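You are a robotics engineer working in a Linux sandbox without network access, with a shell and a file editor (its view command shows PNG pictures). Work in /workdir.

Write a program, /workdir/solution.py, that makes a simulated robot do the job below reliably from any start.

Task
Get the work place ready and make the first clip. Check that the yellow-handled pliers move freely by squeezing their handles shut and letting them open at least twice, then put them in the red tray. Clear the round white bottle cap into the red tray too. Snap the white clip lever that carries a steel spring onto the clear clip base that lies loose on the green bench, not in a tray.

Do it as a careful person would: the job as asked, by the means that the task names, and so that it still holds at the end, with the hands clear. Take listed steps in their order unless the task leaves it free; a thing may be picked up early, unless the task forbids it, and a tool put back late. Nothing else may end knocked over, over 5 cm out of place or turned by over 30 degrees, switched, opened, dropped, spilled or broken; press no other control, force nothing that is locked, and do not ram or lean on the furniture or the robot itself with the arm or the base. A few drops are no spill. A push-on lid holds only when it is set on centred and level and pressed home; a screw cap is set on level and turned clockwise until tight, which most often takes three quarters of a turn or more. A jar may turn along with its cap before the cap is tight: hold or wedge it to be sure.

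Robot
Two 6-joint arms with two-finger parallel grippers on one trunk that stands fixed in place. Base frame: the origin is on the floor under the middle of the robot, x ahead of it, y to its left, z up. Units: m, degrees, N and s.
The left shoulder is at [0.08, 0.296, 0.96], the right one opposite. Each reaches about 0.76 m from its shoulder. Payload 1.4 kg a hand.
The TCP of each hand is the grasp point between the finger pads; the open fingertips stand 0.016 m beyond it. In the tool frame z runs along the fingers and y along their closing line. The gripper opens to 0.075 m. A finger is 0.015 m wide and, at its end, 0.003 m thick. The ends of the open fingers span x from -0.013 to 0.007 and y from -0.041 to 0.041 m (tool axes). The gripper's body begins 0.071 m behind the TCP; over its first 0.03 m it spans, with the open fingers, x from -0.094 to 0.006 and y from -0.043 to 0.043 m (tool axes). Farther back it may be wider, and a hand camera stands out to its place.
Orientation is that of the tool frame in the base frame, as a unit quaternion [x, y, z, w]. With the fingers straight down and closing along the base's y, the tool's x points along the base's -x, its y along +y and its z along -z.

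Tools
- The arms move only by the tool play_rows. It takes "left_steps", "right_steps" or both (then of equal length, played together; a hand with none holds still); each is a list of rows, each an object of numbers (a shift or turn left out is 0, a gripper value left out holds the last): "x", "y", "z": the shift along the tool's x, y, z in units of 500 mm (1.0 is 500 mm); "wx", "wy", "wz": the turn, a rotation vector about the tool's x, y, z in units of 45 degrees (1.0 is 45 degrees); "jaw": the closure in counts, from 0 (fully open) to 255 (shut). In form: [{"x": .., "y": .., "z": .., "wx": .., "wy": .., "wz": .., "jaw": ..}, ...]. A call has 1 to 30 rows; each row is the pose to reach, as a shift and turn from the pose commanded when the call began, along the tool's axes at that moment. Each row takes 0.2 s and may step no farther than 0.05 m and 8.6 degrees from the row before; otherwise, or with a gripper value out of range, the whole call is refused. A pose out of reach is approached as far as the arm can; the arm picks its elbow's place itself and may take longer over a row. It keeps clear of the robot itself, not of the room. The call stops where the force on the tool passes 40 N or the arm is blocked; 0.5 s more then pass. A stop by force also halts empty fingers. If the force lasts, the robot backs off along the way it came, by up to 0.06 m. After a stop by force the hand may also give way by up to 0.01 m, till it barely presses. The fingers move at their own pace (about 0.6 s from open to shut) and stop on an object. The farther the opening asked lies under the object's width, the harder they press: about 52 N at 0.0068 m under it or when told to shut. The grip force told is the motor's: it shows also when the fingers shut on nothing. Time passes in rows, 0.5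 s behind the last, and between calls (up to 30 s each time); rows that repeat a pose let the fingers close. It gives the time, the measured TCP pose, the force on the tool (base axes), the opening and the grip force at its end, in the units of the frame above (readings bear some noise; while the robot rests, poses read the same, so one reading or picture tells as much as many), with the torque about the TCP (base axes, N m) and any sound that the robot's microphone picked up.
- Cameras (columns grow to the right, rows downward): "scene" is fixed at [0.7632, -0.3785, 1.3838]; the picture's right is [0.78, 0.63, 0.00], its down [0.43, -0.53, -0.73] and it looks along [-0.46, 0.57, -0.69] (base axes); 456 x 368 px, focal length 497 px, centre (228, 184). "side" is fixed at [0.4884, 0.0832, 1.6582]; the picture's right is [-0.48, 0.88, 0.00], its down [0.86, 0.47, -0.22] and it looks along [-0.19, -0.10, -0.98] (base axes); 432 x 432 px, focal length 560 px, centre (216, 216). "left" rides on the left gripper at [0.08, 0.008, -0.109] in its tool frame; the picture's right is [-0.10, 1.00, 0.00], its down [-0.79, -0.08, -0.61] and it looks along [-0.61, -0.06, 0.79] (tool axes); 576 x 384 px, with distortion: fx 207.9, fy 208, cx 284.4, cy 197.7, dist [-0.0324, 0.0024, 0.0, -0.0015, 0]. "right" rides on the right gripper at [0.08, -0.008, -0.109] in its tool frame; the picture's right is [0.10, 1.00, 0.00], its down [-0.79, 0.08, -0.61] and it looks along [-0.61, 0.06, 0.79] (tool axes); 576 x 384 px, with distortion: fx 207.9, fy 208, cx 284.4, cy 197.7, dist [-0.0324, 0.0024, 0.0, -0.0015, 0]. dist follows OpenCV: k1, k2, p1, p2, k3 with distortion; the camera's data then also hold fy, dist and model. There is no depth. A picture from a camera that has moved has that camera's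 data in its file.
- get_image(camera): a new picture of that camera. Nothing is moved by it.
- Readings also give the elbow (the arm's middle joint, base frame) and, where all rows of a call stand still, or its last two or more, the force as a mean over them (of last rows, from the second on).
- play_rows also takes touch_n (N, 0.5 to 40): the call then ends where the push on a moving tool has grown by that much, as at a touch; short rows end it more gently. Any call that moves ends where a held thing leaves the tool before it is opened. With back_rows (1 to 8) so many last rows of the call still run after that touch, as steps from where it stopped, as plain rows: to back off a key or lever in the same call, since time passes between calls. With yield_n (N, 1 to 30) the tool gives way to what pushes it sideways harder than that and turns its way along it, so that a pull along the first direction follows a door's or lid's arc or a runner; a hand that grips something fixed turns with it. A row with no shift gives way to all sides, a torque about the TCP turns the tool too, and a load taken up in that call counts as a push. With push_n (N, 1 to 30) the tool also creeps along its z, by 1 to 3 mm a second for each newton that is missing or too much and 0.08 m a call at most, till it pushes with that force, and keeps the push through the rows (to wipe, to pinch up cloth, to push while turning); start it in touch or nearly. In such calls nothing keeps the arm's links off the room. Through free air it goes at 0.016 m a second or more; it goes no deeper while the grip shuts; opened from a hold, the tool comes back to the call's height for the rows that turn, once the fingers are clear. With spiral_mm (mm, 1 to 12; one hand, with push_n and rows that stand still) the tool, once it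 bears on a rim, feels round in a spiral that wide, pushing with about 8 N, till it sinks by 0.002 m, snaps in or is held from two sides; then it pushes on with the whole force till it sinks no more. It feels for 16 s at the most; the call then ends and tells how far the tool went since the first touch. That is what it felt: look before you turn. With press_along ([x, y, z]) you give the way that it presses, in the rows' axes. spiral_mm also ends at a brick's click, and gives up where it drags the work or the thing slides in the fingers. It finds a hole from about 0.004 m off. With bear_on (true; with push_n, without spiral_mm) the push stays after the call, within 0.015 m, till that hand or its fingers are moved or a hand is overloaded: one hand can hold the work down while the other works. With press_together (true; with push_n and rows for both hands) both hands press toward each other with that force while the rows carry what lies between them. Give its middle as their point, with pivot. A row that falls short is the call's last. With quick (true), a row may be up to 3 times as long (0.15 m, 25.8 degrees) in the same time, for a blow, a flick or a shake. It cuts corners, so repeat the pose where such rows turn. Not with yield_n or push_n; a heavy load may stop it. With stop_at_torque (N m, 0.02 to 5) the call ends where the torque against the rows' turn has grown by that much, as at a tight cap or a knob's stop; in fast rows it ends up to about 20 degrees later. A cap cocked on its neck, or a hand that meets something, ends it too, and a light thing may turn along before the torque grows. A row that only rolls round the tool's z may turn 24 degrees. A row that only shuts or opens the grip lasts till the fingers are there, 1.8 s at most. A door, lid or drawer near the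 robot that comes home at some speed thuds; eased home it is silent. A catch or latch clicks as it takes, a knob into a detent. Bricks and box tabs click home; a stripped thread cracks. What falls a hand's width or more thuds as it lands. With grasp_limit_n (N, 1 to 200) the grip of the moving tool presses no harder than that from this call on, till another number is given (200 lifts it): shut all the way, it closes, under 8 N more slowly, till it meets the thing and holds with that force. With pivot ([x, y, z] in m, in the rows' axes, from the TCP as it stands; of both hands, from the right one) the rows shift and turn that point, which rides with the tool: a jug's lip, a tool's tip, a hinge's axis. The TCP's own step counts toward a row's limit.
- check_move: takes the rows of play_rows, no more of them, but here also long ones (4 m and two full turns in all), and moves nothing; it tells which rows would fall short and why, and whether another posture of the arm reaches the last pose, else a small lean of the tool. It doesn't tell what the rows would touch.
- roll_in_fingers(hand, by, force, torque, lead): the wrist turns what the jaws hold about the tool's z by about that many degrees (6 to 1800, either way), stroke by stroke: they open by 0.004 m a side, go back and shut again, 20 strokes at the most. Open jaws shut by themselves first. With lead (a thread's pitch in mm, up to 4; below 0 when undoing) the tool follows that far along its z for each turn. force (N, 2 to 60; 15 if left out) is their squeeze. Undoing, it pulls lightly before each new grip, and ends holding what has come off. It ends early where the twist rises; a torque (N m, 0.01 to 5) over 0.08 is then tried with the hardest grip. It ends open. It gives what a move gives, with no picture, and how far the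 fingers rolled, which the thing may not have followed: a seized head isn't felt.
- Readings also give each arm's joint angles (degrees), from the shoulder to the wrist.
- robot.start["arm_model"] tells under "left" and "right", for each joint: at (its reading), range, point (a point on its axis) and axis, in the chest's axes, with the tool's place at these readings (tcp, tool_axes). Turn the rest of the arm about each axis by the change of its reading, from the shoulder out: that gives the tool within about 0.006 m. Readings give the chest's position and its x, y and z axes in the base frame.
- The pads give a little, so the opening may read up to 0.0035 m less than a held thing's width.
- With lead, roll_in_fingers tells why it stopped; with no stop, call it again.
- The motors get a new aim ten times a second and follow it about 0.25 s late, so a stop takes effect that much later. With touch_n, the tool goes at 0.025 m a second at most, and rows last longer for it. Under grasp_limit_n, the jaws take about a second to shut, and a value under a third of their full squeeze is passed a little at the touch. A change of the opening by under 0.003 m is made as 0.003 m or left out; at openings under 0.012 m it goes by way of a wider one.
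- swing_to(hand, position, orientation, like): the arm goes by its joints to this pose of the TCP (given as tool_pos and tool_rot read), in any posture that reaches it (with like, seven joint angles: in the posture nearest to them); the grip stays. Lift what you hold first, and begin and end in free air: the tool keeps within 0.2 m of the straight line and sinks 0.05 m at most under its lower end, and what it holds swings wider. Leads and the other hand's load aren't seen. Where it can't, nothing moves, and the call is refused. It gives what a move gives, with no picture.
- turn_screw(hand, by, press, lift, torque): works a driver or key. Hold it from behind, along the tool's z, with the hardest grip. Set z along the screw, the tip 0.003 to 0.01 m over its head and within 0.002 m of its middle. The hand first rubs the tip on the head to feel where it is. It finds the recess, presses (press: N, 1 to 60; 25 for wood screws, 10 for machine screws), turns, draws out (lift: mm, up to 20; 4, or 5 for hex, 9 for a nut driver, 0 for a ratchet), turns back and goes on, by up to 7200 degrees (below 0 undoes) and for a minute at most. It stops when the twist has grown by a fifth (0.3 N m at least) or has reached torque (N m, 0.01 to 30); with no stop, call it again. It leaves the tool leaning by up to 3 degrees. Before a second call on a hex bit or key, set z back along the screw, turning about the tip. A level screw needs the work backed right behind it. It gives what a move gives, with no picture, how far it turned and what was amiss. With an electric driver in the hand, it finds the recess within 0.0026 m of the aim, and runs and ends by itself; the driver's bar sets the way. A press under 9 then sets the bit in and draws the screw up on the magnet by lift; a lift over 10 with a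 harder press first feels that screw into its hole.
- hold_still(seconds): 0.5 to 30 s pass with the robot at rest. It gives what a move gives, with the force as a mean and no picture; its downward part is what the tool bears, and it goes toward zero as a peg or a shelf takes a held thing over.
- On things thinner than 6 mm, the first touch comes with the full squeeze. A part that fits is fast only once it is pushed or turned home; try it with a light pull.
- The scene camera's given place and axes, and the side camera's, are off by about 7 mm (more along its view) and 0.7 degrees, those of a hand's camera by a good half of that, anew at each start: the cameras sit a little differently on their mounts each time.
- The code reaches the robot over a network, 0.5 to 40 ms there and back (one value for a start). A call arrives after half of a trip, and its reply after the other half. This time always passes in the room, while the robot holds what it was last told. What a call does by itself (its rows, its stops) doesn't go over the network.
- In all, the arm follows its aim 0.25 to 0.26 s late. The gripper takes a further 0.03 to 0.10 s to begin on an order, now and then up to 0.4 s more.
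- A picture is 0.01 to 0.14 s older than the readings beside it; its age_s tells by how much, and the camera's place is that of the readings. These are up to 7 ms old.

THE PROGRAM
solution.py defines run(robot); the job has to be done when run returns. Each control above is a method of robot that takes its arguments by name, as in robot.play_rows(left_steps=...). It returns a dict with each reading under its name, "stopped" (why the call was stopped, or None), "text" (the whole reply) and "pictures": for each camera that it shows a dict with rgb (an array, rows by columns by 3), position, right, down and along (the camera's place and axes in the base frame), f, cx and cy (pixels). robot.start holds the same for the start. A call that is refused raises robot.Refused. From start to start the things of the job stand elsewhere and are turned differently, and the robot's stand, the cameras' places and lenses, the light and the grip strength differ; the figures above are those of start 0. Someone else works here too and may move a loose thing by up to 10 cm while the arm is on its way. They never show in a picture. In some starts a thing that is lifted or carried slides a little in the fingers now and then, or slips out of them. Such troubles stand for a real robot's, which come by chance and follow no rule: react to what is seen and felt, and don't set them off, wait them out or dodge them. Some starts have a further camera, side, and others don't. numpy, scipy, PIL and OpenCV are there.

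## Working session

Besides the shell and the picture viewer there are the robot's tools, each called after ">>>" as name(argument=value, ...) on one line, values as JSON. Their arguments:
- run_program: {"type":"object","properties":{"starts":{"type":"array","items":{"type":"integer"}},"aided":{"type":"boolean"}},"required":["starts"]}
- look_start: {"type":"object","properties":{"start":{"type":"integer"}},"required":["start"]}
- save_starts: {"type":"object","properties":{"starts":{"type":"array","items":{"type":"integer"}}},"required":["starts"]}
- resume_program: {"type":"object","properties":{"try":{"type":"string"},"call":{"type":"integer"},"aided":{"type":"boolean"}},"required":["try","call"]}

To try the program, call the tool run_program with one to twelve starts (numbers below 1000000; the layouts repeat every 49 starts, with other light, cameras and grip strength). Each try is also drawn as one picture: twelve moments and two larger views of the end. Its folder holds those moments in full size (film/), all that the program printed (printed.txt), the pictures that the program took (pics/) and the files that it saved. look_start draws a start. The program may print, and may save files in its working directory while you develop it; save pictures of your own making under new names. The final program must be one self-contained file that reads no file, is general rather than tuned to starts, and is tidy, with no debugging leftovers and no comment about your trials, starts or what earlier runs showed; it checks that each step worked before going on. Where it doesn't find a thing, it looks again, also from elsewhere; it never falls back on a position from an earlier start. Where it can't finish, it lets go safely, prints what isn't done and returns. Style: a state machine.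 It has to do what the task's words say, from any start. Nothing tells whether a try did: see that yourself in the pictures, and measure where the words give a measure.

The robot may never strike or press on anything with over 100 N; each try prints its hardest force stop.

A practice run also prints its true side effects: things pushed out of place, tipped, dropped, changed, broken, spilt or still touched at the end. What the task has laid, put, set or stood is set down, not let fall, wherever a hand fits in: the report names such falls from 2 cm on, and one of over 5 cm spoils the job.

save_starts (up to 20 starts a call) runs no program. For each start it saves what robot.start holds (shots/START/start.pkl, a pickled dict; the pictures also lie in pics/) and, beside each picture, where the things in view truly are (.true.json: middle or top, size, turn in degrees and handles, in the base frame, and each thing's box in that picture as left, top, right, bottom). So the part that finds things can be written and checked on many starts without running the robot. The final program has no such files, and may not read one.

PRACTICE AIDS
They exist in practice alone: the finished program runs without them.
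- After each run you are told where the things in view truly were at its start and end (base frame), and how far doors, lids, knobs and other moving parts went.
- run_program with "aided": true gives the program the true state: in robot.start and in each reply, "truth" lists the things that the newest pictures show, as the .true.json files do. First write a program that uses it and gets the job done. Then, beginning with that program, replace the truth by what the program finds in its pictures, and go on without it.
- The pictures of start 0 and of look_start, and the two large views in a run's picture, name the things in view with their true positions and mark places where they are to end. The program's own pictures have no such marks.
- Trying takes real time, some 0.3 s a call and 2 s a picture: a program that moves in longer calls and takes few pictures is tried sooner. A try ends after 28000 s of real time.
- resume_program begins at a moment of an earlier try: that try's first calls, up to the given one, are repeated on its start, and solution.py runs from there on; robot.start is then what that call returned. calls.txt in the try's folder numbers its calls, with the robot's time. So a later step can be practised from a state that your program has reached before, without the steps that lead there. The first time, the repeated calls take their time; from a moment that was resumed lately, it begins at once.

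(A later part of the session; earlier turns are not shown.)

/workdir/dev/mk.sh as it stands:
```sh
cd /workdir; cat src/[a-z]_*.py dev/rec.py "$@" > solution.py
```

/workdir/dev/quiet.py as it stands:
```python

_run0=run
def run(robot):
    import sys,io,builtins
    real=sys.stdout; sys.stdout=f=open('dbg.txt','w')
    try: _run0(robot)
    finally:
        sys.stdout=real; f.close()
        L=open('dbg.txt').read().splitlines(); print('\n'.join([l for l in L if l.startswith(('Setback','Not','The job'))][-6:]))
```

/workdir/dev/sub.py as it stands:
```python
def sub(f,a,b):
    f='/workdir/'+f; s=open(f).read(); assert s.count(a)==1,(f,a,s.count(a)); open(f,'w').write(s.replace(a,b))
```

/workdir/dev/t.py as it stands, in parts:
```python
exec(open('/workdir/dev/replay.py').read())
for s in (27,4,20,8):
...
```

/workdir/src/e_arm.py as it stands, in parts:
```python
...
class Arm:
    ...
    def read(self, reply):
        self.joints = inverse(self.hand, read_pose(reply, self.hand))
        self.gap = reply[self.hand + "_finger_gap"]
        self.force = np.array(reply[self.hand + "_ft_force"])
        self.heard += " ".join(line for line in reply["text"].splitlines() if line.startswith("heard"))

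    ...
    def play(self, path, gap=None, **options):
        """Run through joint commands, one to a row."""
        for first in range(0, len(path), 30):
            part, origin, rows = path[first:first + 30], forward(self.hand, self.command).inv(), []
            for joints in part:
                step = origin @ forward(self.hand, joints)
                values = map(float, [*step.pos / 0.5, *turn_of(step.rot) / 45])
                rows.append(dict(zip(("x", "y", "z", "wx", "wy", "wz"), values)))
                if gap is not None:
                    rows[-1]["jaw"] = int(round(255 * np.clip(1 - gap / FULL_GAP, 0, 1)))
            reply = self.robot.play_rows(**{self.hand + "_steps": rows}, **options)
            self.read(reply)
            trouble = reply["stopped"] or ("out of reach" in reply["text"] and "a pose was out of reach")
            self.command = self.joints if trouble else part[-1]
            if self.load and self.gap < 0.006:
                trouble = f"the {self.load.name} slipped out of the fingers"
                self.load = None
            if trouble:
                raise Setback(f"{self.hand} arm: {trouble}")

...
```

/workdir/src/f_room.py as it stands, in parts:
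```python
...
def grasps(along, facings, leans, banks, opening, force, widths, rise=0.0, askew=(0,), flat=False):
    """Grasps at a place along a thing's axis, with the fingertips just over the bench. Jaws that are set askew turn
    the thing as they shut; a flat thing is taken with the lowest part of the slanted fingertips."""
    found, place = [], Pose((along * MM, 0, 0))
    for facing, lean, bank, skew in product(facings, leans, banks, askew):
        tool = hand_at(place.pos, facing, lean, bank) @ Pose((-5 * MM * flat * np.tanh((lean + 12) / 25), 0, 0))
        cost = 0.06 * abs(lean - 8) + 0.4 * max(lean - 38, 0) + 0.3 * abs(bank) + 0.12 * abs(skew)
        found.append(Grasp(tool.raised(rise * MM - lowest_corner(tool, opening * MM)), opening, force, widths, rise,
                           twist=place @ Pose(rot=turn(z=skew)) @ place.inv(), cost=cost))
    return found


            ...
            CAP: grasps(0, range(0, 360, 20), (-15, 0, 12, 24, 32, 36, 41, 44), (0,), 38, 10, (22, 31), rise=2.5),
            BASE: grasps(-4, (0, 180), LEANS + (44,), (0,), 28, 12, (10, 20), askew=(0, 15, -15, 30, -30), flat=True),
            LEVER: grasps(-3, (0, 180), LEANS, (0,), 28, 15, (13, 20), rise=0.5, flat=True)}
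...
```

```bash
cd /workdir && cat src/a_kin.py src/b_fit.py
```

```text
"""Checks the pliers, clears them and the bottle cap into the red tray, and snaps the first clip together."""
from collections import Counter, namedtuple
from copy import copy
from enum import Enum
from functools import lru_cache
from itertools import chain, product

import cv2
import numpy as np
from scipy import ndimage
from scipy.spatial import cKDTree
from scipy.spatial.transform import Rotation

MM = 1e-3
UP = np.array([0.0, 0.0, 1.0])
BENCH_Z = 0.75
HANDS = ("left", "right")


class Setback(Exception):
    """A step did not work as planned."""


# ---------------------------------------------------------------- kinematics

ARM_ROOT = {"left": np.array([0.06, 0.3, 0.9598]), "right": np.array([0.06, -0.3, 0.9598])}
SHOULDER_OUT, UPPER_ARM, WRIST_LINK = 0.02, 0.264, 0.074
FOREARM = np.array([0.245, 0.0, 0.06])
WRIST_TO_TCP = np.array([0.044, 0.0, 0.1663])
FINGERS_DOWN = np.diag([-1.0, 1.0, -1.0])
FULL_GAP = 0.075
TIP_Z = 0.016


def turn(x=0.0, y=0.0, z=0.0):
    """Rotation matrix of a rotation vector given in degrees."""
    return cv2.Rodrigues(np.radians(np.array([x, y, z], float)))[0]


def turn_of(rot):
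    return Rotation.from_matrix(rot).as_rotvec(degrees=True)


def wrap(degrees):
    return (degrees + 180.0) % 360.0 - 180.0


def heading(vector):
    return np.degrees(np.arctan2(vector[1], vector[0]))


class Pose:
    """A rigid transform; a @ b chains them, and calling one maps points."""

    def __init__(self, pos=(0.0, 0.0, 0.0), rot=None):
        self.pos = np.array(pos, float)
        self.rot = np.eye(3) if rot is None else rot

    def __matmul__(self, other):
        return Pose(self(other.pos), self.rot @ other.rot)

    def __call__(self, points):
        return np.asarray(points) @ self.rot.T + self.pos

    def inv(self):
        return Pose(-self.pos @ self.rot, self.rot.T)

    def moved(self, shift):
        return Pose(self.pos + shift, self.rot)

    def raised(self, height):
        return self.moved(height * UP)

    @property
    def yaw(self):
        return heading(self.rot[:, 0])


def apart(one, other):
    """Distance (m) and turn (degrees) between two poses."""
    return np.linalg.norm(one.pos - other.pos), np.linalg.norm(turn_of(one.rot @ other.rot.T))


def on_bench(xy, yaw=0.0):
    return Pose((xy[0], xy[1], BENCH_Z), turn(z=yaw))


def read_pose(reply, hand):
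    return Pose(reply[hand + "_tool_pos"], Rotation.from_quat(reply[hand + "_tool_rot"]).as_matrix())


def forward(hand, joints):
    """Tool pose for heading, shoulder, elbow, wrist pitch, wrist side and roll (degrees)."""
    swing, shoulder, elbow, pitch, side, roll = joints
    plane, lean = turn(z=swing), turn(y=shoulder + elbow + pitch - 180)
    wrist = (SHOULDER_OUT * np.eye(3)[0] + UPPER_ARM * turn(y=shoulder)[:, 2]
             + turn(y=shoulder + elbow - 90) @ FOREARM - WRIST_LINK * lean[:, 2])
    rot = plane @ lean @ turn(x=side) @ turn(z=roll) @ FINGERS_DOWN
    return Pose(ARM_ROOT[hand] + plane @ wrist + rot @ WRIST_TO_TCP, rot)


def inverse(hand, tool):
    """Joints for a tool pose; a pose that is too far away is pulled in toward the shoulder."""
    wrist = tool.pos - tool.rot @ WRIST_TO_TCP - ARM_ROOT[hand]
    swing = heading(wrist)
    m = turn(z=-swing) @ tool.rot @ FINGERS_DOWN
    lean, side, roll = np.arctan2(m[0, 2], m[2, 2]), np.arcsin(-m[1, 2]), np.arctan2(m[1, 0], m[1, 1])
    out = np.hypot(*wrist[:2]) - SHOULDER_OUT + WRIST_LINK * np.sin(lean)
    up = wrist[2] + WRIST_LINK * np.cos(lean)
    fore = np.linalg.norm(FOREARM)
    bend = np.arccos(np.clip((out ** 2 + up ** 2 - UPPER_ARM ** 2 - fore ** 2) / (2 * UPPER_ARM * fore), -1, 0.94))
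    shoulder = np.arctan2(out, up) - np.arctan2(fore * np.sin(bend), UPPER_ARM + fore * np.cos(bend))
    elbow = bend + np.arctan2(FOREARM[2], FOREARM[0])
    return np.r_[swing, np.degrees([shoulder, elbow, lean + np.pi - shoulder - elbow, side, roll])]


def joint_room(joints):
    """Degrees left before the nearest joint stop or a too straight elbow."""
    _, shoulder, elbow, pitch, side, roll = joints
    return min(118 - shoulder, (elbow - 38) / 2, 134 - elbow, 88 - abs(pitch), 88 - abs(side), 118 - abs(roll))


# ---------------------------------------------------------------- pictures and shape fitting

class View:
    """One picture with its lens; `pose` is the best knowledge of where the camera stood."""

    def __init__(self, name, picture):
        self.name = name
        self.rgb = np.asarray(picture["rgb"], np.float32)
        axes = np.array([picture["right"], picture["down"], picture["along"]], float).T
        self.told = Pose(picture["position"], Rotation.from_matrix(axes).as_matrix())
        self.pose = self.told
        self.focal = np.array([picture["f"], picture.get("fy", picture["f"])], float)
        self.centre = np.array([picture["cx"], picture["cy"]], float)
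        self.dist = np.array(picture.get("dist", np.zeros(5)), float)
        self.hidden = np.zeros(self.rgb.shape[:2], np.uint8)

    def from_pose(self, pose):
        """The same picture, whole, for work in another frame."""
        other = copy(self)
        other.pose, other.hidden = pose, np.zeros_like(self.hidden)
        return other

    def without(self, parts, nearer_than=np.inf):
        """The same view with these shapes masked."""
        other = copy(self)
        other.hidden = np.zeros_like(self.hidden)
        for corners in chain.from_iterable(shape.loops(pose) for shape, pose in parts):
            if np.linalg.norm(corners.mean(0) - self.pose.pos) < nearer_than:
                cv2.fillConvexPoly(other.hidden, cv2.convexHull(np.round(self.pixels(corners)).astype(np.int32)), 1)
        other.hidden = self.hidden | cv2.dilate(other.hidden, np.ones((5, 5), np.uint8))
        return other

    def pixels(self, points, pose=None):
        pose = pose or self.pose
        local = (np.asarray(points) - pose.pos) @ pose.rot
        depth = np.maximum(local[..., 2], 1e-3)
        x, y = np.clip(local[..., 0] / depth, -2.4, 2.4), np.clip(local[..., 1] / depth, -2.4, 2.4)
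        k1, k2, p1, p2, k3 = self.dist
        r2 = x * x + y * y
        gain = 1 + r2 * (k1 + r2 * (k2 + r2 * k3))
        bent = np.stack([x * gain + 2 * p1 * x * y + p2 * (r2 + 2 * x * x),
                         y * gain + p1 * (r2 + 2 * y * y) + 2 * p2 * x * y], -1)
        return bent * self.focal + self.centre

    def sample(self, picture, points, outside=0):
        uv = self.pixels(points).astype(np.float32)
        return cv2.remap(picture, uv.reshape(len(uv), -1, 2), None, cv2.INTER_LINEAR, borderValue=outside)

    def shows(self, points):
        """Share of the points that lie in the picture and aren't hidden by the hand."""
        return 1 - self.sample(self.hidden, points, outside=1).mean()

    def onto_height(self, point, z):
        """Slide a point along its line of sight to the height z."""
        ray = np.asarray(point) - self.pose.pos
        return self.pose.pos + ray * (z - self.pose.pos[2]) / ray[..., 2:]


def mirrored(half):
    """Outline that is symmetric about x, from its y > 0 half."""
    half = np.array(half, float)
    return np.vstack([half, half[::-1] * [1, -1]])


def arc(x, y, radius, start=0.0, end=360.0, count=20):
    a = np.radians(np.linspace(start, end, count))
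    return np.c_[x + radius * np.cos(a), y + radius * np.sin(a)]


def box(x0, x1, y0, y1):
    return np.array([[x0, y0], [x1, y0], [x1, y1], [x0, y1]], float)


def rounded_box(length, width, radius):
    x, y = length / 2 - radius, width / 2 - radius
    return mirrored(np.vstack([arc(x, y, radius, 0, 90, 4), arc(-x, y, radius, 90, 180, 4)]))


def face(material, outline, z):
    """A flat patch (mm). Material 0 is a hole through which the background shows."""
    return [(material, np.c_[outline, np.full(len(outline), z)] * MM)]


def walls(material, low, z_low, high, z_high):
    low, high = face(0, low, z_low)[0][1], face(0, high, z_high)[0][1]
    return [(material, np.array([low[i - 1], low[i], high[i], high[i - 1]])) for i in range(len(low))]


def prism(side, top, outline, z_low, z_high):
    return walls(side, outline, z_low, outline, z_high) + face(top, outline, z_high)


def wire(loops, spacing):
    """Points along the edges of closed outlines."""
    points = np.vstack([np.linspace(a, b, int(np.linalg.norm(b - a) / spacing) + 2)
                        for loop in loops for a, b in zip(loop, np.roll(loop, 1, 0))])
    return points[np.unique(np.round(points / spacing), axis=0, return_index=True)[1]]


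class Shape:
    """Patches painted in their order; each material's colour is learnt from the picture."""

    def __init__(self, patches):
        self.materials = [material for material, _ in patches]
        self.points = np.vstack([corners for _, corners in patches])
        self.cuts = np.cumsum([len(corners) for _, corners in patches])[:-1]

    def loops(self, pose):
        return np.split(pose(self.points), self.cuts)


class Match:
    """Compares drawn shapes with the part of a picture round them."""

    def __init__(self, view, parts, margin=6, window=None, unshaded=False):
        self.view = view
        uv = window if window is not None else np.vstack([view.pixels(pose(s.points)) for s, pose in parts])
        size = np.array(view.rgb.shape[1::-1])
        self.low = np.clip(np.floor(uv.min(0)) - margin, 0, size - 4).astype(int)
        high = np.clip(np.ceil(uv.max(0)) + margin + 1, self.low + 4, size).astype(int)
        self.rgb = view.rgb[self.low[1]:high[1], self.low[0]:high[0]]
        if unshaded:
            self.rgb = 400 * self.rgb / (self.rgb.sum(-1, keepdims=True) + 40)
        self.open = 1 - view.hidden[self.low[1]:high[1], self.low[0]:high[0]]
        self.fine = int(np.clip(420 / max(high - self.low), 2, 8))
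        self.blur = 0.6
        self.learn_background(parts)

    def cover(self, parts):
        """Share of each pixel that each material covers."""
        rows, cols = self.rgb.shape[:2]
        canvas = np.zeros((rows * self.fine, cols * self.fine), np.uint8)
        first = 0
        for shape, pose in parts:
            uv = (self.view.pixels(pose(shape.points)) - self.low + 0.5) * self.fine - 0.5
            patches = np.split(np.round(uv * 16).astype(np.int32), shape.cuts)
            for material, corners in zip(shape.materials, patches):
                cv2.fillPoly(canvas, [corners], material and first + material, cv2.LINE_8, 4)
            first += max(shape.materials)
        layers = [cv2.resize(cv2.compare(canvas, m, cv2.CMP_EQ), (cols, rows), interpolation=cv2.INTER_AREA)
                  for m in range(1, first + 1)]
        layers = cv2.GaussianBlur(np.dstack(layers).astype(np.float32) / 255, (7, 7), self.blur)
        return layers.reshape(rows * cols, -1)

    def learn_background(self, parts, reach=2):
        rows, cols = self.rgb.shape[:2]
        inside = (self.cover(parts).sum(1) > 0.4).reshape(rows, cols).astype(np.uint8)
        near = cv2.dilate(inside, cv2.getStructuringElement(cv2.MORPH_ELLIPSE, (2 * reach + 1,) * 2))
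        free = ((1 - near) * self.open).astype(np.float32)
        total, weight = 1e-9 * self.rgb, np.full((rows, cols), 1e-9, np.float32)
        for sigma, share in ((1.5, 1.0), (4.0, 0.02), (12.0, 4e-4)):
            total = total + share * cv2.GaussianBlur(self.rgb * free[..., None], (0, 0), sigma)
            weight = weight + share * cv2.GaussianBlur(free, (0, 0), sigma)
        self.used = np.flatnonzero(cv2.dilate(near, np.ones((3, 3), np.uint8)) * self.open)
        self.background = (total / weight[..., None]).reshape(-1, 3)[self.used]
        self.seen = self.rgb.reshape(-1, 3)[self.used]
        self.slant = np.c_[self.used // cols / rows, self.used % cols / cols] - 0.5
        self.weight = np.ones(len(self.used))

    def misfit(self, parts):
        """Picture minus drawing, per pixel and colour, with the best material colours."""
        cover = self.cover(parts)[self.used].astype(float)
        filled = cover.sum(1, keepdims=True)
        basis = np.hstack([cover, filled * self.slant])
        target = self.seen - (1 - filled) * self.background
        weighted = basis.T * self.weight
        self.colours = np.linalg.solve(weighted @ basis + 1e-2 * np.eye(basis.shape[1]), weighted @ target)
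        return target - basis @ self.colours

    def refine(self, parts_at, steps, spread, rounds=10):
        """Gauss-Newton from zero over the parameters of parts_at; `spread` is their prior."""
        steps, spread = np.array(steps, float), np.array(spread, float)
        x = np.zeros(len(steps))
        for count in range(rounds):
            self.learn_background(parts_at(x), reach=3 if count < 2 else 2)
            if len(self.used) < 12:
                self.quality = 0.0
                return x
            rest = self.misfit(parts_at(x))
            size = np.linalg.norm(rest, axis=1)
            scale = max(2.5 * np.median(size), 10.0) * (3 if count < 2 else 1)
            self.weight = 1 / (1 + (size / scale) ** 2)
            rest = self.misfit(parts_at(x))
            root = np.sqrt(self.weight)[:, None] / scale
            slopes = np.array([((self.misfit(parts_at(x + d)) - self.misfit(parts_at(x - d))) * root).ravel() / 2
                               for d in np.diag(steps)]).T
            prior = steps / spread
            move = np.linalg.solve(slopes.T @ slopes + np.diag(prior ** 2),
                                   -slopes.T @ (rest * root).ravel() - prior * x / spread)
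            x = x + steps * move * min(1.0, 4 / (np.abs(move).max() + 1e-9))
            if count >= 2 and np.abs(move).max() < 0.08:
                break
        self.weight = np.ones(len(self.used))
        self.quality = 1 - (self.misfit(parts_at(x)) ** 2).sum() / (((self.seen - self.background) ** 2).sum() + 1)
        return x

    def locate(self, parts_at):
        """The shift along x and y at which the parts fit best."""
        def parts(x):
            self.blur = 0.3 + 0.25 * np.exp(x[2])
            return parts_at(x[0] * MM, x[1] * MM)

        return self.refine(parts, [0.2, 0.2, 0.3], [5, 5, 1], rounds=14) * [MM, MM, 0]

    def detail(self, values, scale):
        """Values of the used pixels, less their local mean: this takes out glare and soft shadows."""
        picture = np.zeros((self.open.size, values.shape[1] + 1), np.float32)
        picture[self.used] = np.c_[values, np.ones(len(values))]
        smooth = cv2.GaussianBlur(picture.reshape(*self.open.shape, -1), (0, 0), scale).reshape(picture.shape)[self.used]
        return values - smooth[:, :-1] / smooth[:, -1:]

    def likeness(self, parts, tint, scale):
        """Correlation of a colour measure with the drawing, whose first material has to stand out in it.
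        Where little of that material shows, the quality of the fit has to do."""
        self.learn_background(parts, reach=3)
        if len(self.used) < 12:
            return 0.0
        cover = self.cover(parts)[self.used]
        if cover[:, 0].sum() < 0.2 * cover.sum():
            return self.quality
        first, rest, seen = self.detail(np.c_[cover[:, 0], cover[:, 1:].sum(1), tint(self.seen)], scale).T
        levels = np.linalg.lstsq(np.c_[first, rest], seen, rcond=None)[0]
        drawn = levels[0] * first + np.clip(levels[1], 0, levels[0]) * rest
        return np.sign(levels[0]) * np.cov(drawn, seen)[0, 1] / np.sqrt((drawn.var() + 1e-3) * (seen.var() + 40))
```

```bash
cd /workdir && cat src/c_things.py src/d_map.py
```

```text
# ---------------------------------------------------------------- the things of the job

def lever_shape(shaded=False):
    """x points to the thumb pad; the origin is the middle of the plate. In the fingers its rear lies in their shade."""
    front = [(11.4, 4.0), (5.4, 9.4), (0.05, 8.8), (0.05, 5.6)]
    rear = [(-2.6, 5.6), (-2.6, 7.9), (-9.95, 7.6), (-11.4, 5.6)]
    return Shape(prism(2, 1, mirrored(front + rear), -0.4, 0.4) + face(5, mirrored(rear), 0.4) * shaded
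                 + face(3, box(-8.2, -2.4, -4.7, 4.7), 0.4) + face(4, box(8.25, 8.85, -2, 2), 0.4))


def base_shape():
    """x points to the round end with the hole."""
    plate = mirrored(np.vstack([arc(8.7, 0, 7.06, 0, 128, 8), [(-1.05, 7.1), (-14.3, 7.1), (-15.75, 5.0)]]))
    patches = face(1, plate, 0) + face(1, plate, 1.6) + walls(2, plate, 0, plate, 1.6)
    for hole in (arc(10.25, 0, 1.9, count=12), box(-10.7, -5.25, 3.45, 4.2), box(-10.7, -5.25, -4.2, -3.45)):
        patches += face(0, hole, 0.8)
    patches += prism(3, 3, box(-14.55, -11.55, -4.8, 4.8), 1.6, 2.3) + prism(3, 3, box(-4.8, -3.2, -7.1, 7.1), 1.6, 3.4)
    for side in (1, -1):
        patches += prism(4, 4, box(-4.8, -3.2, 5.9 * side, 7.1 * side), 1.6, 6.1)
    return Shape(patches)


def pliers_shape():
    """x points from the pivot to the handles."""
    spine = np.array([(15.1, 8.3), (22, 16.1), (31, 22.7), (41, 26.9), (51, 28.7), (61, 28.3), (73.7, 24.9)])
    radius = np.array([[4.1, 5.0, 4.5, 4.4, 4.3, 4.1, 2.6]]).T
    along = np.gradient(spine, axis=0)
    across = along[:, ::-1] * [-1, 1] / np.linalg.norm(along, axis=1, keepdims=True)
    steel = mirrored([(16, 4.1), (13, 11.2), (3, 6.7), (-10, 9.4), (-42.9, 8.6), (-42.9, 7.3), (-6.1, 1)])
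    patches = prism(2, 2, steel, 3, 7)
    for side in ([1, 1], [1, -1]):
        for angle in np.radians([-60, -30, 0, 30, 60]):
            width = across * radius * np.cos(angle)
            patches += face(1, np.vstack([spine + width, (spine - width)[::-1]]) * side, 5 + 4.7 * np.sin(angle))
    return Shape(patches)


def tray_shape(walls_only=False):
    rim = rounded_box(111.8, 87.4, 10.9)
    top = [] if walls_only else face(3, rim, 28) + face(1, rounded_box(101, 76.6, 5.5), 28)
    return Shape(walls(2, rounded_box(100.5, 74, 9), 0, rim, 28) + top)


def finger_shape(side):
    """In the tool's axes with the jaws shut; a section is z, far x, inner y and outer y."""
    sections = [(17, 2, 1.7, 2.9), (14.5, -5.9, 0.9, 3.7), (-1.5, -19, 0.9, 6.5), (-13.5, -29.7, 0.9, 8.8),
                (-31.5, -41, 0.9, 18.8)]
    pad = [[(far, inner, z), (6, inner, z)] for z, far, inner, _ in sections]
    edge = [[(6, inner, z), (6, outer, z)] for z, _, inner, outer in sections]
    return Shape([(material, np.array(a + b[::-1]) * [MM, side * MM, MM])
                  for material, lines in ((1, pad), (2, edge)) for a, b in zip(lines, lines[1:])])


def whiteness(rgb):
    return rgb.min(-1) - 0.5 * np.abs(rgb[..., 1] - rgb[..., 0])


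def yellowness(rgb):
    return np.maximum(rgb[..., :2].min(-1) - rgb[..., 2], 0)


def redness(rgb):
    return rgb[..., 0] - rgb[..., 1:].max(-1)


def is_bench(rgb):
    red, green, blue = np.moveaxis(rgb, -1, 0)
    return (green - red > 0.05 * green + 3) & (blue - green < 0.3 * (green - red) + 0.03 * green)


def is_red(rgb):
    return redness(rgb) > 0.25 * rgb[..., 0] + 5


def is_yellow(rgb):
    return yellowness(rgb) > 0.3 * rgb[..., 0] + 10


def is_light_blue(rgb):
    red, green, blue = np.moveaxis(rgb, -1, 0)
    return (blue - red > 0.55 * blue + 10) & (0.55 * blue < green) & (green < 0.9 * blue)


def is_red_or_bench(rgb):
    return is_red(rgb) | is_bench(rgb)


class Kind:
    """How a thing looks: `rest` is its pose as it lies, `mark` the point by which it is located, `period` the
    turn after which it looks the same, `tint` the colour measure that makes it stand out from its `ground`, and
    `screen` the part of it that can hide other things."""

    def __init__(self, name, shape, mark, period, tint, rest=None, ground=is_bench, screen=None):
        self.name, self.shape, self.period, self.tint, self.ground = name, shape, period, tint, ground
        self.mark, self.rest, self.screen = np.array(mark) * MM, rest or Pose(), screen or shape
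        self.outline = self.rest(shape.points)
        self.edges = cKDTree(wire(shape.loops(self.rest), 2 * MM))
        self.radius = np.linalg.norm((self.outline - self.mark)[:, :2], axis=1).max()
        self.cell = max(1.2 * MM, self.radius / 30)
        self.least_shown = 0.25 if tint is not whiteness else 0.7 if period else 0.55

    def parts(self, pose):
        return [(self.shape, pose @ self.rest)]

    def share_shown(self, view, pose):
        return view.shows(pose(self.edges.data))

    def stencil(self, yaw):
        """The thing from above, and the zone in which that is compared."""
        half = int(self.radius / self.cell) + 5
        canvas = np.zeros((8 * half + 4,) * 2, np.uint8)
        plan = ((self.outline - self.mark) @ turn(z=yaw).T)[:, :2] / self.cell * 4 + 4 * half + 1.5
        for material, corners in zip(self.shape.materials, np.split(np.round(plan).astype(np.int32), self.shape.cuts)):
            if material == 1 or self.tint is not yellowness:
                cv2.fillPoly(canvas, [corners], 255 * (material > 0))
        stencil = cv2.resize(canvas, (2 * half + 1,) * 2, interpolation=cv2.INTER_AREA).astype(np.float32) / 255
        zone = cv2.dilate((stencil > 0.3).astype(np.float32), cv2.getStructuringElement(cv2.MORPH_ELLIPSE, (9, 9)))
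        return cv2.GaussianBlur(stencil, (0, 0), 0.7), zone / zone.sum()


LEVER = Kind("lever", lever_shape(), (0, 0, 3.5), 360, whiteness, Pose((0, 0, 3.5 * MM), turn(y=13)))
BASE = Kind("base", base_shape(), (0, 0, 1.6), 360, whiteness)
CAP = Kind("cap", Shape(prism(2, 1, arc(0, 0, 14.15), 0, 11)), (0, 0, 8), 0, whiteness)
PLIERS = Kind("pliers", pliers_shape(), (30, 0, 5), 360, yellowness)
TRAY = Kind("tray", tray_shape(), (0, 0, 24), 180, redness, screen=tray_shape(walls_only=True))
KINDS = (TRAY, PLIERS, CAP, BASE, LEVER)

# The pliers are longer than the tray: in it they lie with the nose on its floor and the handles on its rim.
STOWED = {PLIERS: Kind("pliers", PLIERS.shape, (27.6, 0, 25.4), 360, yellowness,
                       Pose((0, 0, 12.6 * MM), turn(y=-15.5)), is_red_or_bench),
          CAP: Kind("cap", CAP.shape, (0, 0, 12), 0, whiteness, Pose((0, 0, 4 * MM)), is_red)}
LIKENESS_TO_FIND, LIKENESS_TO_TRACK, LIKENESS_OF_NOTHING = 0.8, 0.65, 0.4
FINGERS = {side: finger_shape(side) for side in (1, -1)}


def fingers_at(tool, gap):
    return [(shape, tool @ Pose((0, side * gap / 2, 0))) for side, shape in FINGERS.items()]


def likely_poses(view, kind, centre, radius, yaws):
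    """Poses near a place at which the picture, laid flat on the bench, resembles the thing from above."""
    steps = np.arange(-radius - kind.radius, radius + kind.radius, kind.cell)
    x, y = np.meshgrid(centre[0] + steps, centre[1] + steps)
    grid = np.dstack([x, y, np.full(x.shape, BENCH_Z + kind.mark[2])])
    known = view.sample(view.hidden, grid, outside=1) == 0
    if not known.any():
        return []
    rgb = view.sample(view.rgb, grid)
    plan = kind.tint(rgb)
    plan[~known] = np.median(plan[known])
    scores = []
    for yaw in yaws:
        stencil, zone = kind.stencil(yaw)
        stencil -= (stencil * zone).sum()
        spread = cv2.filter2D(plan * plan, -1, zone) - cv2.filter2D(plan, -1, zone) ** 2
        scores.append(cv2.filter2D(plan, -1, stencil * zone) / np.sqrt((stencil ** 2 * zone).sum() * (spread + 100)))
    ring = cv2.circle(np.zeros_like(zone), (len(zone) // 2,) * 2, len(zone) // 2 - 1, 1, 2)
    on_ground = cv2.filter2D(np.float32(kind.ground(rgb) | ~known), -1, ring / ring.sum()) > 0.5
    best = np.max(scores, 0) * on_ground * (np.hypot(x - centre[0], y - centre[1]) < radius)
    rows, cols = np.nonzero((best > max(0.45, best.max() - 0.15)) & (best >= cv2.dilate(best, np.ones((9, 9)))))
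    poses = []
    for row, col in sorted(zip(rows, cols), key=lambda at: -best[at])[:3]:
        rot = turn(z=yaws[np.argmax([score[row, col] for score in scores])])
        poses.append(Pose(grid[row, col] - rot @ kind.mark, rot))
    return poses


class Sighting:
    """A thing's shape fitted to a picture, starting from a pose near the right one."""

    def __init__(self, view, kind, guess):
        self.view, self.kind = view, kind
        mark = guess(kind.mark)
        ray = mark - view.pose.pos
        pixel = np.linalg.norm(ray) / view.focal[0]
        self.size = kind.radius / pixel
        match = Match(view, kind.parts(guess), margin=9, unshaded=kind.tint is yellowness)

        def pose_at(x):
            match.blur = 0.3 + 0.25 * np.exp(x[4])
            rot = turn(z=x[2] * bool(kind.period)) @ guess.rot
            return Pose(mark + pixel * np.array([x[0], x[1], 0]) + ray * x[3] - rot @ kind.mark, rot)

        self.pose = pose_at(match.refine(lambda x: kind.parts(pose_at(x)),
                                         steps=[0.3, 0.3, 20 / self.size, 0.3 / self.size, 0.3],
                                         spread=[10, 10, 20, 0.02 if kind.tint is whiteness else 0.002, 1]))
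        self.likeness = match.likeness(kind.parts(self.pose), kind.tint, 4 if kind.tint is whiteness else self.size)
        self.misfit = 1 - match.quality
        self.shown = kind.share_shown(view, self.pose)
        self.measure = self.measure_of(view.pose, self.pose)

    def measure_of(self, camera, pose):
        """Column and row of the thing, the direction of its axis in the picture and the log of its range."""
        mark = pose(self.kind.mark)
        middle, ahead = self.view.pixels([mark, mark + 0.01 * pose.rot[:, 0]], camera)
        return np.r_[middle, heading(ahead - middle), np.log(np.linalg.norm(mark - camera.pos))]

    def right_way_round(self, margin=1.0):
        """The two ends of the base look much alike: this fit, or the opposite one if that is better."""
        if self.kind is not BASE or self.shown < 0.9:
            return self
        other = Sighting(self.view, self.kind, self.pose @ Pose(rot=turn(z=180)))
        return other if margin * other.misfit < self.misfit else self


def ranked_sightings(view, kind, poses, least_shown, least_likeness):
    fits = [Sighting(view, kind, pose) for pose in poses]
    return sorted((fit for fit in fits if fit.shown > least_shown and fit.likeness > least_likeness),
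                  key=lambda fit: -fit.likeness)


def sighting_near(view, kind, place, radius, least_likeness):
    """The best fit of a thing close to its expected pose."""
    poses = likely_poses(view, kind, place(kind.mark), radius, place.yaw + np.array([-10, 0, 10] if kind.period else [0]))
    poses = poses[:2 if kind.tint is whiteness else 1] + [place]
    return next(iter(ranked_sightings(view, kind, poses, kind.least_shown - 0.1, least_likeness)), None)


def sighting_anywhere(view, kind, centre, radius):
    """The best fit of a thing in a circle, unless another thing of its colour fits there better."""
    def fits(what, at, within, to_beat):
        poses = likely_poses(view, what, at, within, np.arange(0, what.period or 1, 15))
        return ranked_sightings(view, what, poses, max(what.least_shown, 0.55), to_beat)

    rivals = [other for other in KINDS if other.name != kind.name and other.tint is kind.tint]
    for fit in fits(kind, centre, radius, LIKENESS_TO_FIND):
        if not any(fits(other, fit.pose(kind.mark), 0.008, fit.likeness) for other in rivals):
            return fit.right_way_round()
    return None

# ---------------------------------------------------------------- what is known of arms, cameras and things

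WORK_CENTRE, WORK_RADIUS = (0.48, 0.0), 0.34
PLAY = np.array([0.12, 0.12, 0.12, 0.15, 0.15, 0.15])


def gravity_load(joints):
    """Rough torque of the arm's weight on each joint, about 1 where it is greatest."""
    _, shoulder, elbow, pitch, side, _ = np.radians(joints)
    hand = 0.26 * np.sin(shoulder + elbow + pitch)
    forearm = hand + 0.6 * np.sin(shoulder + elbow - 0.24)
    return np.array([0, forearm + 0.74 * np.sin(shoulder), forearm, hand, -0.2 * np.sin(side), 0])


class Estimate:
    """A Kalman filter over the errors of the arms and cameras and the places of the things on the bench."""

    def __init__(self):
        self.slots, self.x, self.cov = {}, np.zeros(0), np.zeros((0, 0))
        for hand in HANDS:
            self.reset((hand, "zero"), [2, 2, 2, 3, 3, 4])
            self.reset((hand, "sag"), [0.1, 1, 1, 1, 1, 0.1])
            self.reset((hand, "play"), PLAY)
            self.reset((hand, "root"), [6 * MM] * 3)
            self.reset((hand, "camera"), [4 * MM] * 3 + [0.4] * 3)
        for camera in ("scene", "side"):
            self.reset((camera, "camera"), [9 * MM] * 3 + [0.8] * 3)

    def __getitem__(self, key):
        return self.x[self.slots[key]]

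    def reset(self, key, spread, value=0.0):
        if key not in self.slots:
            self.slots[key] = np.arange(len(spread)) + len(self.x)
            self.x, self.cov = np.pad(self.x, (0, len(spread))), np.pad(self.cov, (0, len(spread)))
        at = self.slots[key]
        self.x[at], self.cov[at], self.cov[:, at] = value, 0, 0
        self.cov[at, at] = np.square(spread)

    def fade(self, hand, kept):
        """An arm that has moved keeps only a part of the play that was seen in it."""
        at = self.slots[hand, "play"]
        self.x[at] *= kept
        self.cov[at] *= kept
        self.cov[:, at] *= kept
        self.cov[at, at] += (1 - kept ** 2) * PLAY ** 2

    def unsettle(self):
        """After a setback, trust what has been learnt a little less."""
        for (_, what), at in self.slots.items():
            self.cov[at, at] += np.square({"root": 2 * MM, "zero": 0.2, "place": [2 * MM, 2 * MM, 2]}.get(what, 0))

    def take_height(self, hand, residual, noise):
        """A touch tells the hand's height better than sight has."""
        at = self.slots[hand, "root"][2]
        self.cov[at, at] += (noise + abs(residual()[0])) ** 2
        self.update([hand], residual, [noise], gate=np.inf)

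    def slopes(self, owners, function):
        value = function()
        slopes = np.zeros((len(value), len(self.x)))
        for index in np.concatenate([at for key, at in self.slots.items() if key[0] in owners]):
            self.x[index] += 1e-5
            slopes[:, index] = (function() - value) / 1e-5
            self.x[index] -= 1e-5
        return value, slopes

    def update(self, owners, residual, noise, gate=5.0):
        """Take in a measurement; returns False, and changes nothing, if it is too far from what is expected."""
        before = self.x.copy()
        for _ in range(3):
            value, slopes = self.slopes(owners, residual)
            surprise = value - slopes @ (self.x - before)
            spread = slopes @ self.cov @ slopes.T + np.diag(np.square(noise))
            gain = np.linalg.solve(spread, slopes @ self.cov).T
            self.x = before - gain @ surprise
        if surprise @ np.linalg.solve(spread, surprise) > gate ** 2:
            self.x = before
            return False
        self.cov -= gain @ spread @ gain.T
        return True

    def bend(self, hand, joints):
        return self[hand, "zero"] + self[hand, "play"] + self[hand, "sag"] * gravity_load(joints)

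    def tool(self, hand, joints):
        """Where the tool truly is at these joint readings."""
        return forward(hand, joints + self.bend(hand, joints)).moved(self[hand, "root"])

    def joints_for(self, hand, tool):
        """The joint readings at which the tool is truly at this pose."""
        joints = inverse(hand, tool.moved(-self[hand, "root"]))
        return joints - self.bend(hand, joints - self.bend(hand, joints))

    def lens(self, view):
        """A camera on its mount; the mount of a fixed camera is the room."""
        error = self[view.name, "camera"]
        return Pose(view.mount.pos + error[:3], turn(*error[3:]) @ view.mount.rot)

    def camera(self, view):
        return self.tool(view.name, view.joints) @ self.lens(view) if view.name in HANDS else self.lens(view)

    def knows(self, kind):
        return (kind, "place") in self.slots

    def things(self):
        return [owner for owner, what in self.slots if what == "place"]

    def place(self, kind):
        x, y, yaw = self[kind, "place"]
        return on_bench((x, y), yaw)

    def forget(self, kind):
        self.slots.pop((kind, "place"), None)

    def expect(self, kind, pose, spread=0.05):
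        self.reset((kind, "place"), [spread, spread, 1000 * spread], [*pose.pos[:2], pose.yaw])

    def doubt(self, view, kind):
        """How far (m) from its expected place a thing may show in this view."""
        mark = lambda: self.camera(view).inv()(self.place(kind)(kind.mark))
        _, slopes = self.slopes((view.name, kind), mark)
        return np.sqrt(np.trace(slopes @ self.cov @ slopes.T))

    def take_sighting(self, sighting):
        view, kind = sighting.view, sighting.kind

        def residual():
            rest = sighting.measure_of(self.camera(view), self.place(kind)) - sighting.measure
            return np.r_[rest[:2], wrap(rest[2] * 360 / kind.period) * kind.period / 360 if kind.period else 0, rest[3]]

        off = np.linalg.norm(residual()[:2])
        flaws = 0.2 * max(0.05, 0.92 - sighting.likeness) + 0.06 * (1 - sighting.shown) ** 2
        pixel = 0.3 + flaws * sighting.size + 0.02 * off + 3 * (1 - sighting.shown)
        ranged = kind in (LEVER, BASE) and sighting.shown > 0.95
        noise = [pixel, pixel, 0.5 + 60 * pixel / sighting.size, 0.005 + 0.3 / sighting.size if ranged else 10]
        return self.update((view.name, kind), residual, noise)

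    def take_fingertips(self, view):
        """Learn where a hand's camera sits from where its open fingers show."""
        tips = np.array([[6, 1000 * view.gap / 2 + 2, 14], [6, -1000 * view.gap / 2 - 2, 14]]) * MM
        own = view.from_pose(self.lens(view))
        window = own.pixels(np.vstack([tips * [1, 1.4, 1], tips * [1, 1.3, -0.6]]))
        match = Match(own, fingers_at(Pose(), view.gap), margin=22, window=window)
        drawn = match.cover(fingers_at(Pose(), view.gap)).sum(1).reshape(match.rgb.shape[:2])[16:-16, 16:-16]
        corner = cv2.minMaxLoc(cv2.matchTemplate(-np.log(match.rgb.max(2) + 20), drawn, cv2.TM_CCOEFF_NORMED))[3]
        shift = (np.array(corner) - 16) / own.focal * np.linalg.norm(own.pose.pos - tips.mean(0))

        def tool_at(x):
            return Pose(own.pose.rot @ (x + [*shift, 0]))

        match = Match(own, fingers_at(tool_at(np.zeros(3)), view.gap), margin=7, window=window + np.array(corner) - 16)
        tool = tool_at(match.refine(lambda x: fingers_at(tool_at(x), view.gap), [2e-4, 2e-4, 5e-4], [0.01] * 3))
        seen = own.pixels(tool(tips))
        return match.quality > 0.9 and self.update(
            (view.name,), lambda: (own.pixels(tips, self.lens(view)) - seen).ravel(), [0.4, 0.8] * 2, gate=4.0)


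class Eyes:
    """Takes pictures and keeps the estimate in step with them."""

    def __init__(self, robot, estimate, arms):
        self.robot, self.estimate, self.arms = robot, estimate, arms
        self.fixed = [name for name in ("side", "scene") if name in robot.start["pictures"]]
        self.mounts = {hand: read_pose(robot.start, hand).inv() @ View(hand, robot.start["pictures"][hand]).told
                       for hand in HANDS}
        self.last_joints = {hand: np.zeros(6) for hand in HANDS}

    def view(self, name):
        """A picture in which the hand's own fingers, and what they hold, are masked."""
        view = View(name, self.robot.get_image(camera=name)["pictures"][name])
        view.mount = self.mounts.get(name, view.told)
        if name in HANDS:
            view.gap, view.joints = self.arms[name].gap, self.arms[name].joints
            moved = np.abs(view.joints - self.last_joints[name]).max()
            self.estimate.fade(name, np.exp(-np.sqrt(moved / 15)))
            self.last_joints[name] = view.joints
            if view.gap > 0.07:
                self.estimate.take_fingertips(view)
            arm, view.pose = self.arms[name], self.estimate.lens(view)
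            view.hidden[int(view.pixels([0.006, 0, -0.03])[1]):] = 1
            view = view.without(fingers_at(Pose(), view.gap) + ([(arm.load.shape, arm.held)] if arm.load else []))
        view.pose = self.estimate.camera(view)
        return view

    def uncluttered(self, view, kind):
        """The view without the other things that stand before this one, or lie in it."""
        others = [(other.screen, self.estimate.place(other) @ other.rest)
                  for other in self.estimate.things() if other is not kind]
        distance = np.linalg.norm(self.estimate.place(kind)(kind.mark) - view.pose.pos)
        return view.without(others, np.inf if kind is TRAY else distance)

    def in_sight(self, view, kind):
        return kind.share_shown(self.uncluttered(view, kind), self.estimate.place(kind)) > kind.least_shown

    def track(self, view, kind):
        """See a thing where it is expected, and learn from that."""
        if not self.estimate.knows(kind) or not self.in_sight(view, kind):
            return False
        radius, place = 0.006 + 2.5 * self.estimate.doubt(view, kind), self.estimate.place(kind)
        sighting = sighting_near(self.uncluttered(view, kind), kind, place, radius, LIKENESS_TO_TRACK)
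        if sighting and view.name in HANDS and (opposite := sighting.right_way_round(1.3)) is not sighting:
            self.estimate.expect(kind, place @ Pose(rot=turn(z=180)), 0.008)
            sighting = opposite
        return self.learn(view, sighting)

    def misses(self, view, kind):
        """Whether the picture shows a thing's place with nothing like it there."""
        return self.in_sight(view, kind) and not sighting_near(
            self.uncluttered(view, kind), kind, self.estimate.place(kind), 0.006, LIKENESS_OF_NOTHING)

    def search(self, view, kind, seen):
        """Look for a thing in any turn all over the work place, or the tray, but not where others have been seen."""
        taken = [(other.screen, self.estimate.place(other) @ other.rest) for other in seen
                 if other is not TRAY or kind in KINDS]
        area = (WORK_CENTRE, WORK_RADIUS) if kind in KINDS else (self.estimate.place(TRAY).pos, 0.06)
        sighting = sighting_anywhere(view.without(taken), kind, *area)
        if sighting:
            mark = sighting.pose(kind.mark)
            self.estimate.expect(kind, sighting.pose.moved(view.onto_height(mark, BENCH_Z + kind.mark[2]) - mark))
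        return self.learn(view, sighting)

    def learn(self, view, sighting):
        if sighting is None or not self.estimate.take_sighting(sighting):
            return False
        view.pose = self.estimate.camera(view)
        return True

    def scan(self, view, wanted=()):
        """Track all known things, big ones first, and search for missing wanted ones; returns what was seen."""
        known = sorted(self.estimate.things(), key=lambda kind: -kind.radius)
        seen = [kind for kind in known if self.track(view, kind)]
        for kind in wanted:
            if kind.name not in [other.name for other in seen] and self.search(view, kind, seen):
                seen.append(kind)
        return seen

    def lose(self, kind):
        self.estimate.forget(kind)
        raise Setback(f"the {kind.name} is not where it was")

    def watch(self, hand, kind, has_to_show=False, alone=False):
        """Look at the thing that a hand is making for; it is a setback if it lies otherwise than was thought."""
        view, before = self.view(hand), self.estimate.place(kind)
        seen = self.track(view, kind) if alone else kind in self.scan(view)
        if not seen and (has_to_show or self.misses(view, kind)):
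            self.lose(kind)
        if apart(self.estimate.place(kind), before)[1] > 90:
            raise Setback(f"the {kind.name} lies the other way round")
        return view
```

```bash
cd /workdir && cat dev/sub.py dev/rec.py; grep -h "left the tool" -r runs/*/calls.txt 2>/dev/null | head -3
```

```text
def sub(f,a,b):
    f='/workdir/'+f; s=open(f).read(); assert s.count(a)==1,(f,a,s.count(a)); open(f,'w').write(s.replace(a,b))

import pickle, time
np.set_printoptions(precision=2,suppress=True,linewidth=200)
class Rec:
    """records all calls"""
    def __init__(s,robot):
        s.r=robot; s.start=robot.start; s.Refused=robot.Refused; s.n=0; s.t0=time.time(); s.f=open('log.pkl','wb'); pickle.dump(('start',{},robot.start),s.f); s.truth={}; s.note(robot.start)
    def note(s,r):
        for t in r.get('truth',[]): s.truth[t['name']]=t
    def __getattr__(s,n):
        def f(**k):
            if time.time()-s.t0>globals().get('WALL',2100): raise RuntimeError('wall limit')
            try: r=getattr(s.r,n)(**k)
            except s.Refused as e:
                s.n+=1; pickle.dump((n,k,{'refused':str(e)}),s.f); raise
            s.n+=1; pickle.dump((n,k,r),s.f); s.note(r)
            snd=[l for l in r.get('text','').split('\n') if 'sound' in l.lower() or 'microph' in l.lower() or 'out of reach' in l]
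            if r.get('stopped') or snd: print('   [call %d]'%s.n,r.get('stopped'),[l[:150] for l in snd])
            return r
        return f
    def save(s): s.f.close()
    def tp(s,n):
        t=s.truth[{'tray':'red reject tray','pliers':'long-nose pliers','cap':'white bottle cap','base':'clear clip base','lever':'sprung white clip lever'}[n]]
        return np.array(t['centre'])*1000,t['yaw'],t['tilt']
```

```bash
cd /workdir && grep -h "left the tool\|leaves the tool" runs/*/dbg.txt | cut -c1-220 | sort | uniq -c | sort -rn | head; grep -h "^Setback" runs/03[5-9]*/dbg.txt | sed 's/[0-9.]\+/N/g' | cut -c1-160 | sort | uniq -c | sort -rn | head -30; grep -h "took base" runs/03*/dbg.txt runs/040*/dbg.txt | awk '{print $5}' | sort -n | uniq -c | tr '\n' ';'
```

```text
      1 [92] Setback right arm: stopped in row 2 (right hand): the held thing left the tool; the commanded pose is now the measured one
      1 [92] Setback left arm: stopped in row 3 (left hand): the held thing left the tool; the commanded pose is now the measured one
      1 [92] RESULT end20 right arm: stopped in row 2 (right hand): the held thing left the tool; the commanded pose is now the measured one
      1 [92] RESULT end20 left arm: stopped in row 3 (left hand): the held thing left the tool; the commanded pose is now the measured one
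      1 [74] Setback left arm: stopped in row 5 (left hand): the held thing left the tool; the commanded pose is now the measured one
      1 [74] RESULT end20 left arm: stopped in row 5 (left hand): the held thing left the tool; the commanded pose is now the measured one
      1 [69] Setback left arm: stopped in row 2 (left hand): the held thing left the tool; the commanded pose is now the measured one
      1 [69] RESULT end38 left arm: stopped in row 2 (left hand): the held thing left the tool; the commanded pose is now the measured one
      1 [64] Setback right arm: stopped in row 3 (right hand): the held thing left the tool; the commanded pose is now the measured one
      1 [64] RESULT end38 right arm: stopped in row 3 (right hand): the held thing left the tool; the commanded pose is now the measured one
     20 Setback in snapping the lever onto the base: the place of the base has changed
     20 Setback in putting the cap in the tray: the cap is not where it was
     15 Setback in snapping the lever onto the base: the base cannot be reached
     10 Setback in snapping the lever onto the base: the fingers missed the base
      8 Setback in putting the pliers in the tray: the place of the pliers has changed
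      6 Setback in putting the cap in the tray: the tray is not where it was
      6 Setback in checking the pliers: the pliers is not where it was
      6 Setback in checking the pliers: the fingers did not get down beside the pliers
      6 Setback in checking the pliers: left arm: a pose was out of reach
      5 Setback in snapping the lever onto the base: the lever did not snap onto the base
      5 Setback in putting the pliers in the tray: the tray is not where it was
      5 Setback in putting the cap in the tray: the cap cannot be reached
      4 Setback in snapping the lever onto the base: the base is not where it was
      4 Setback in putting the cap in the tray: the place of the cap has changed
      3 Setback in putting the pliers in the tray: right arm: the pliers slipped out of the fingers
      2 Setback in snapping the lever onto the base: the posts did not enter the lever's notches
      2 Setback in snapping the lever onto the base: the fingers missed the lever
      2 Setback in putting the pliers in the tray: the pliers is not where it was
      2 Setback in checking the pliers: the place of the pliers has changed
      1 Setback in snapping the lever onto the base: the lever is not where it was
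      1 Setback in snapping the lever onto the base: the fingers did not get down to the base
      1 Setback in snapping the lever onto the base: row N steps farther than a row can; nothing moved
      1 Setback in snapping the lever onto the base: no camera shows the base
      1 Setback in putting the pliers in the tray: the fingers missed the pliers
      1 Setback in putting the cap in the tray: the fingers missed the cap
      1 Setback in putting the cap in the tray: the fingers did not get down to the cap
      1 Setback in checking the pliers: left arm: stopped in row N (left hand): the held thing left the tool; the commanded pose is now the measured one
      1 12.6;      1 12.8;      2 13.0;      3 13.1;      2 13.2;      3 13.3;      2 13.4;      6 13.5;     17 13.6;     20 13.7;     16 13.8;      3 13.9;      1 14.0;      1 14.7;      1 14.8;      1 16.8;      2 17.0;      1 29.7;      1 29.9;      2 30.0;      2 30.2;      1 30.3;      1 30.4;
```

```bash
cd /workdir && cat > /tmp/ed.py <<'E'
import sys; sys.path.insert(0,'/workdir/dev')
from sub import sub
sub('src/f_room.py','0.3 * abs(bank) + 0.12 * abs(skew)','0.3 * abs(bank) + 1.5 * (skew / 15) ** 2')
sub('src/f_room.py','28, 12, (10, 20), askew','28, 12, (10, 15.5), askew')
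sub('src/e_arm.py','''            if self.load and self.gap < 0.006:
''','''            if self.load and (self.gap < 0.006 or "left the tool" in reply["text"]):
''')
E
python3 /tmp/ed.py && sh dev/mk.sh dev/dbg.py dev/quiet.py && python3 -c "import ast;ast.parse(open('solution.py').read())" && ls runs | tail -3
```

```text
040_start34
040_start6
040_start9
```

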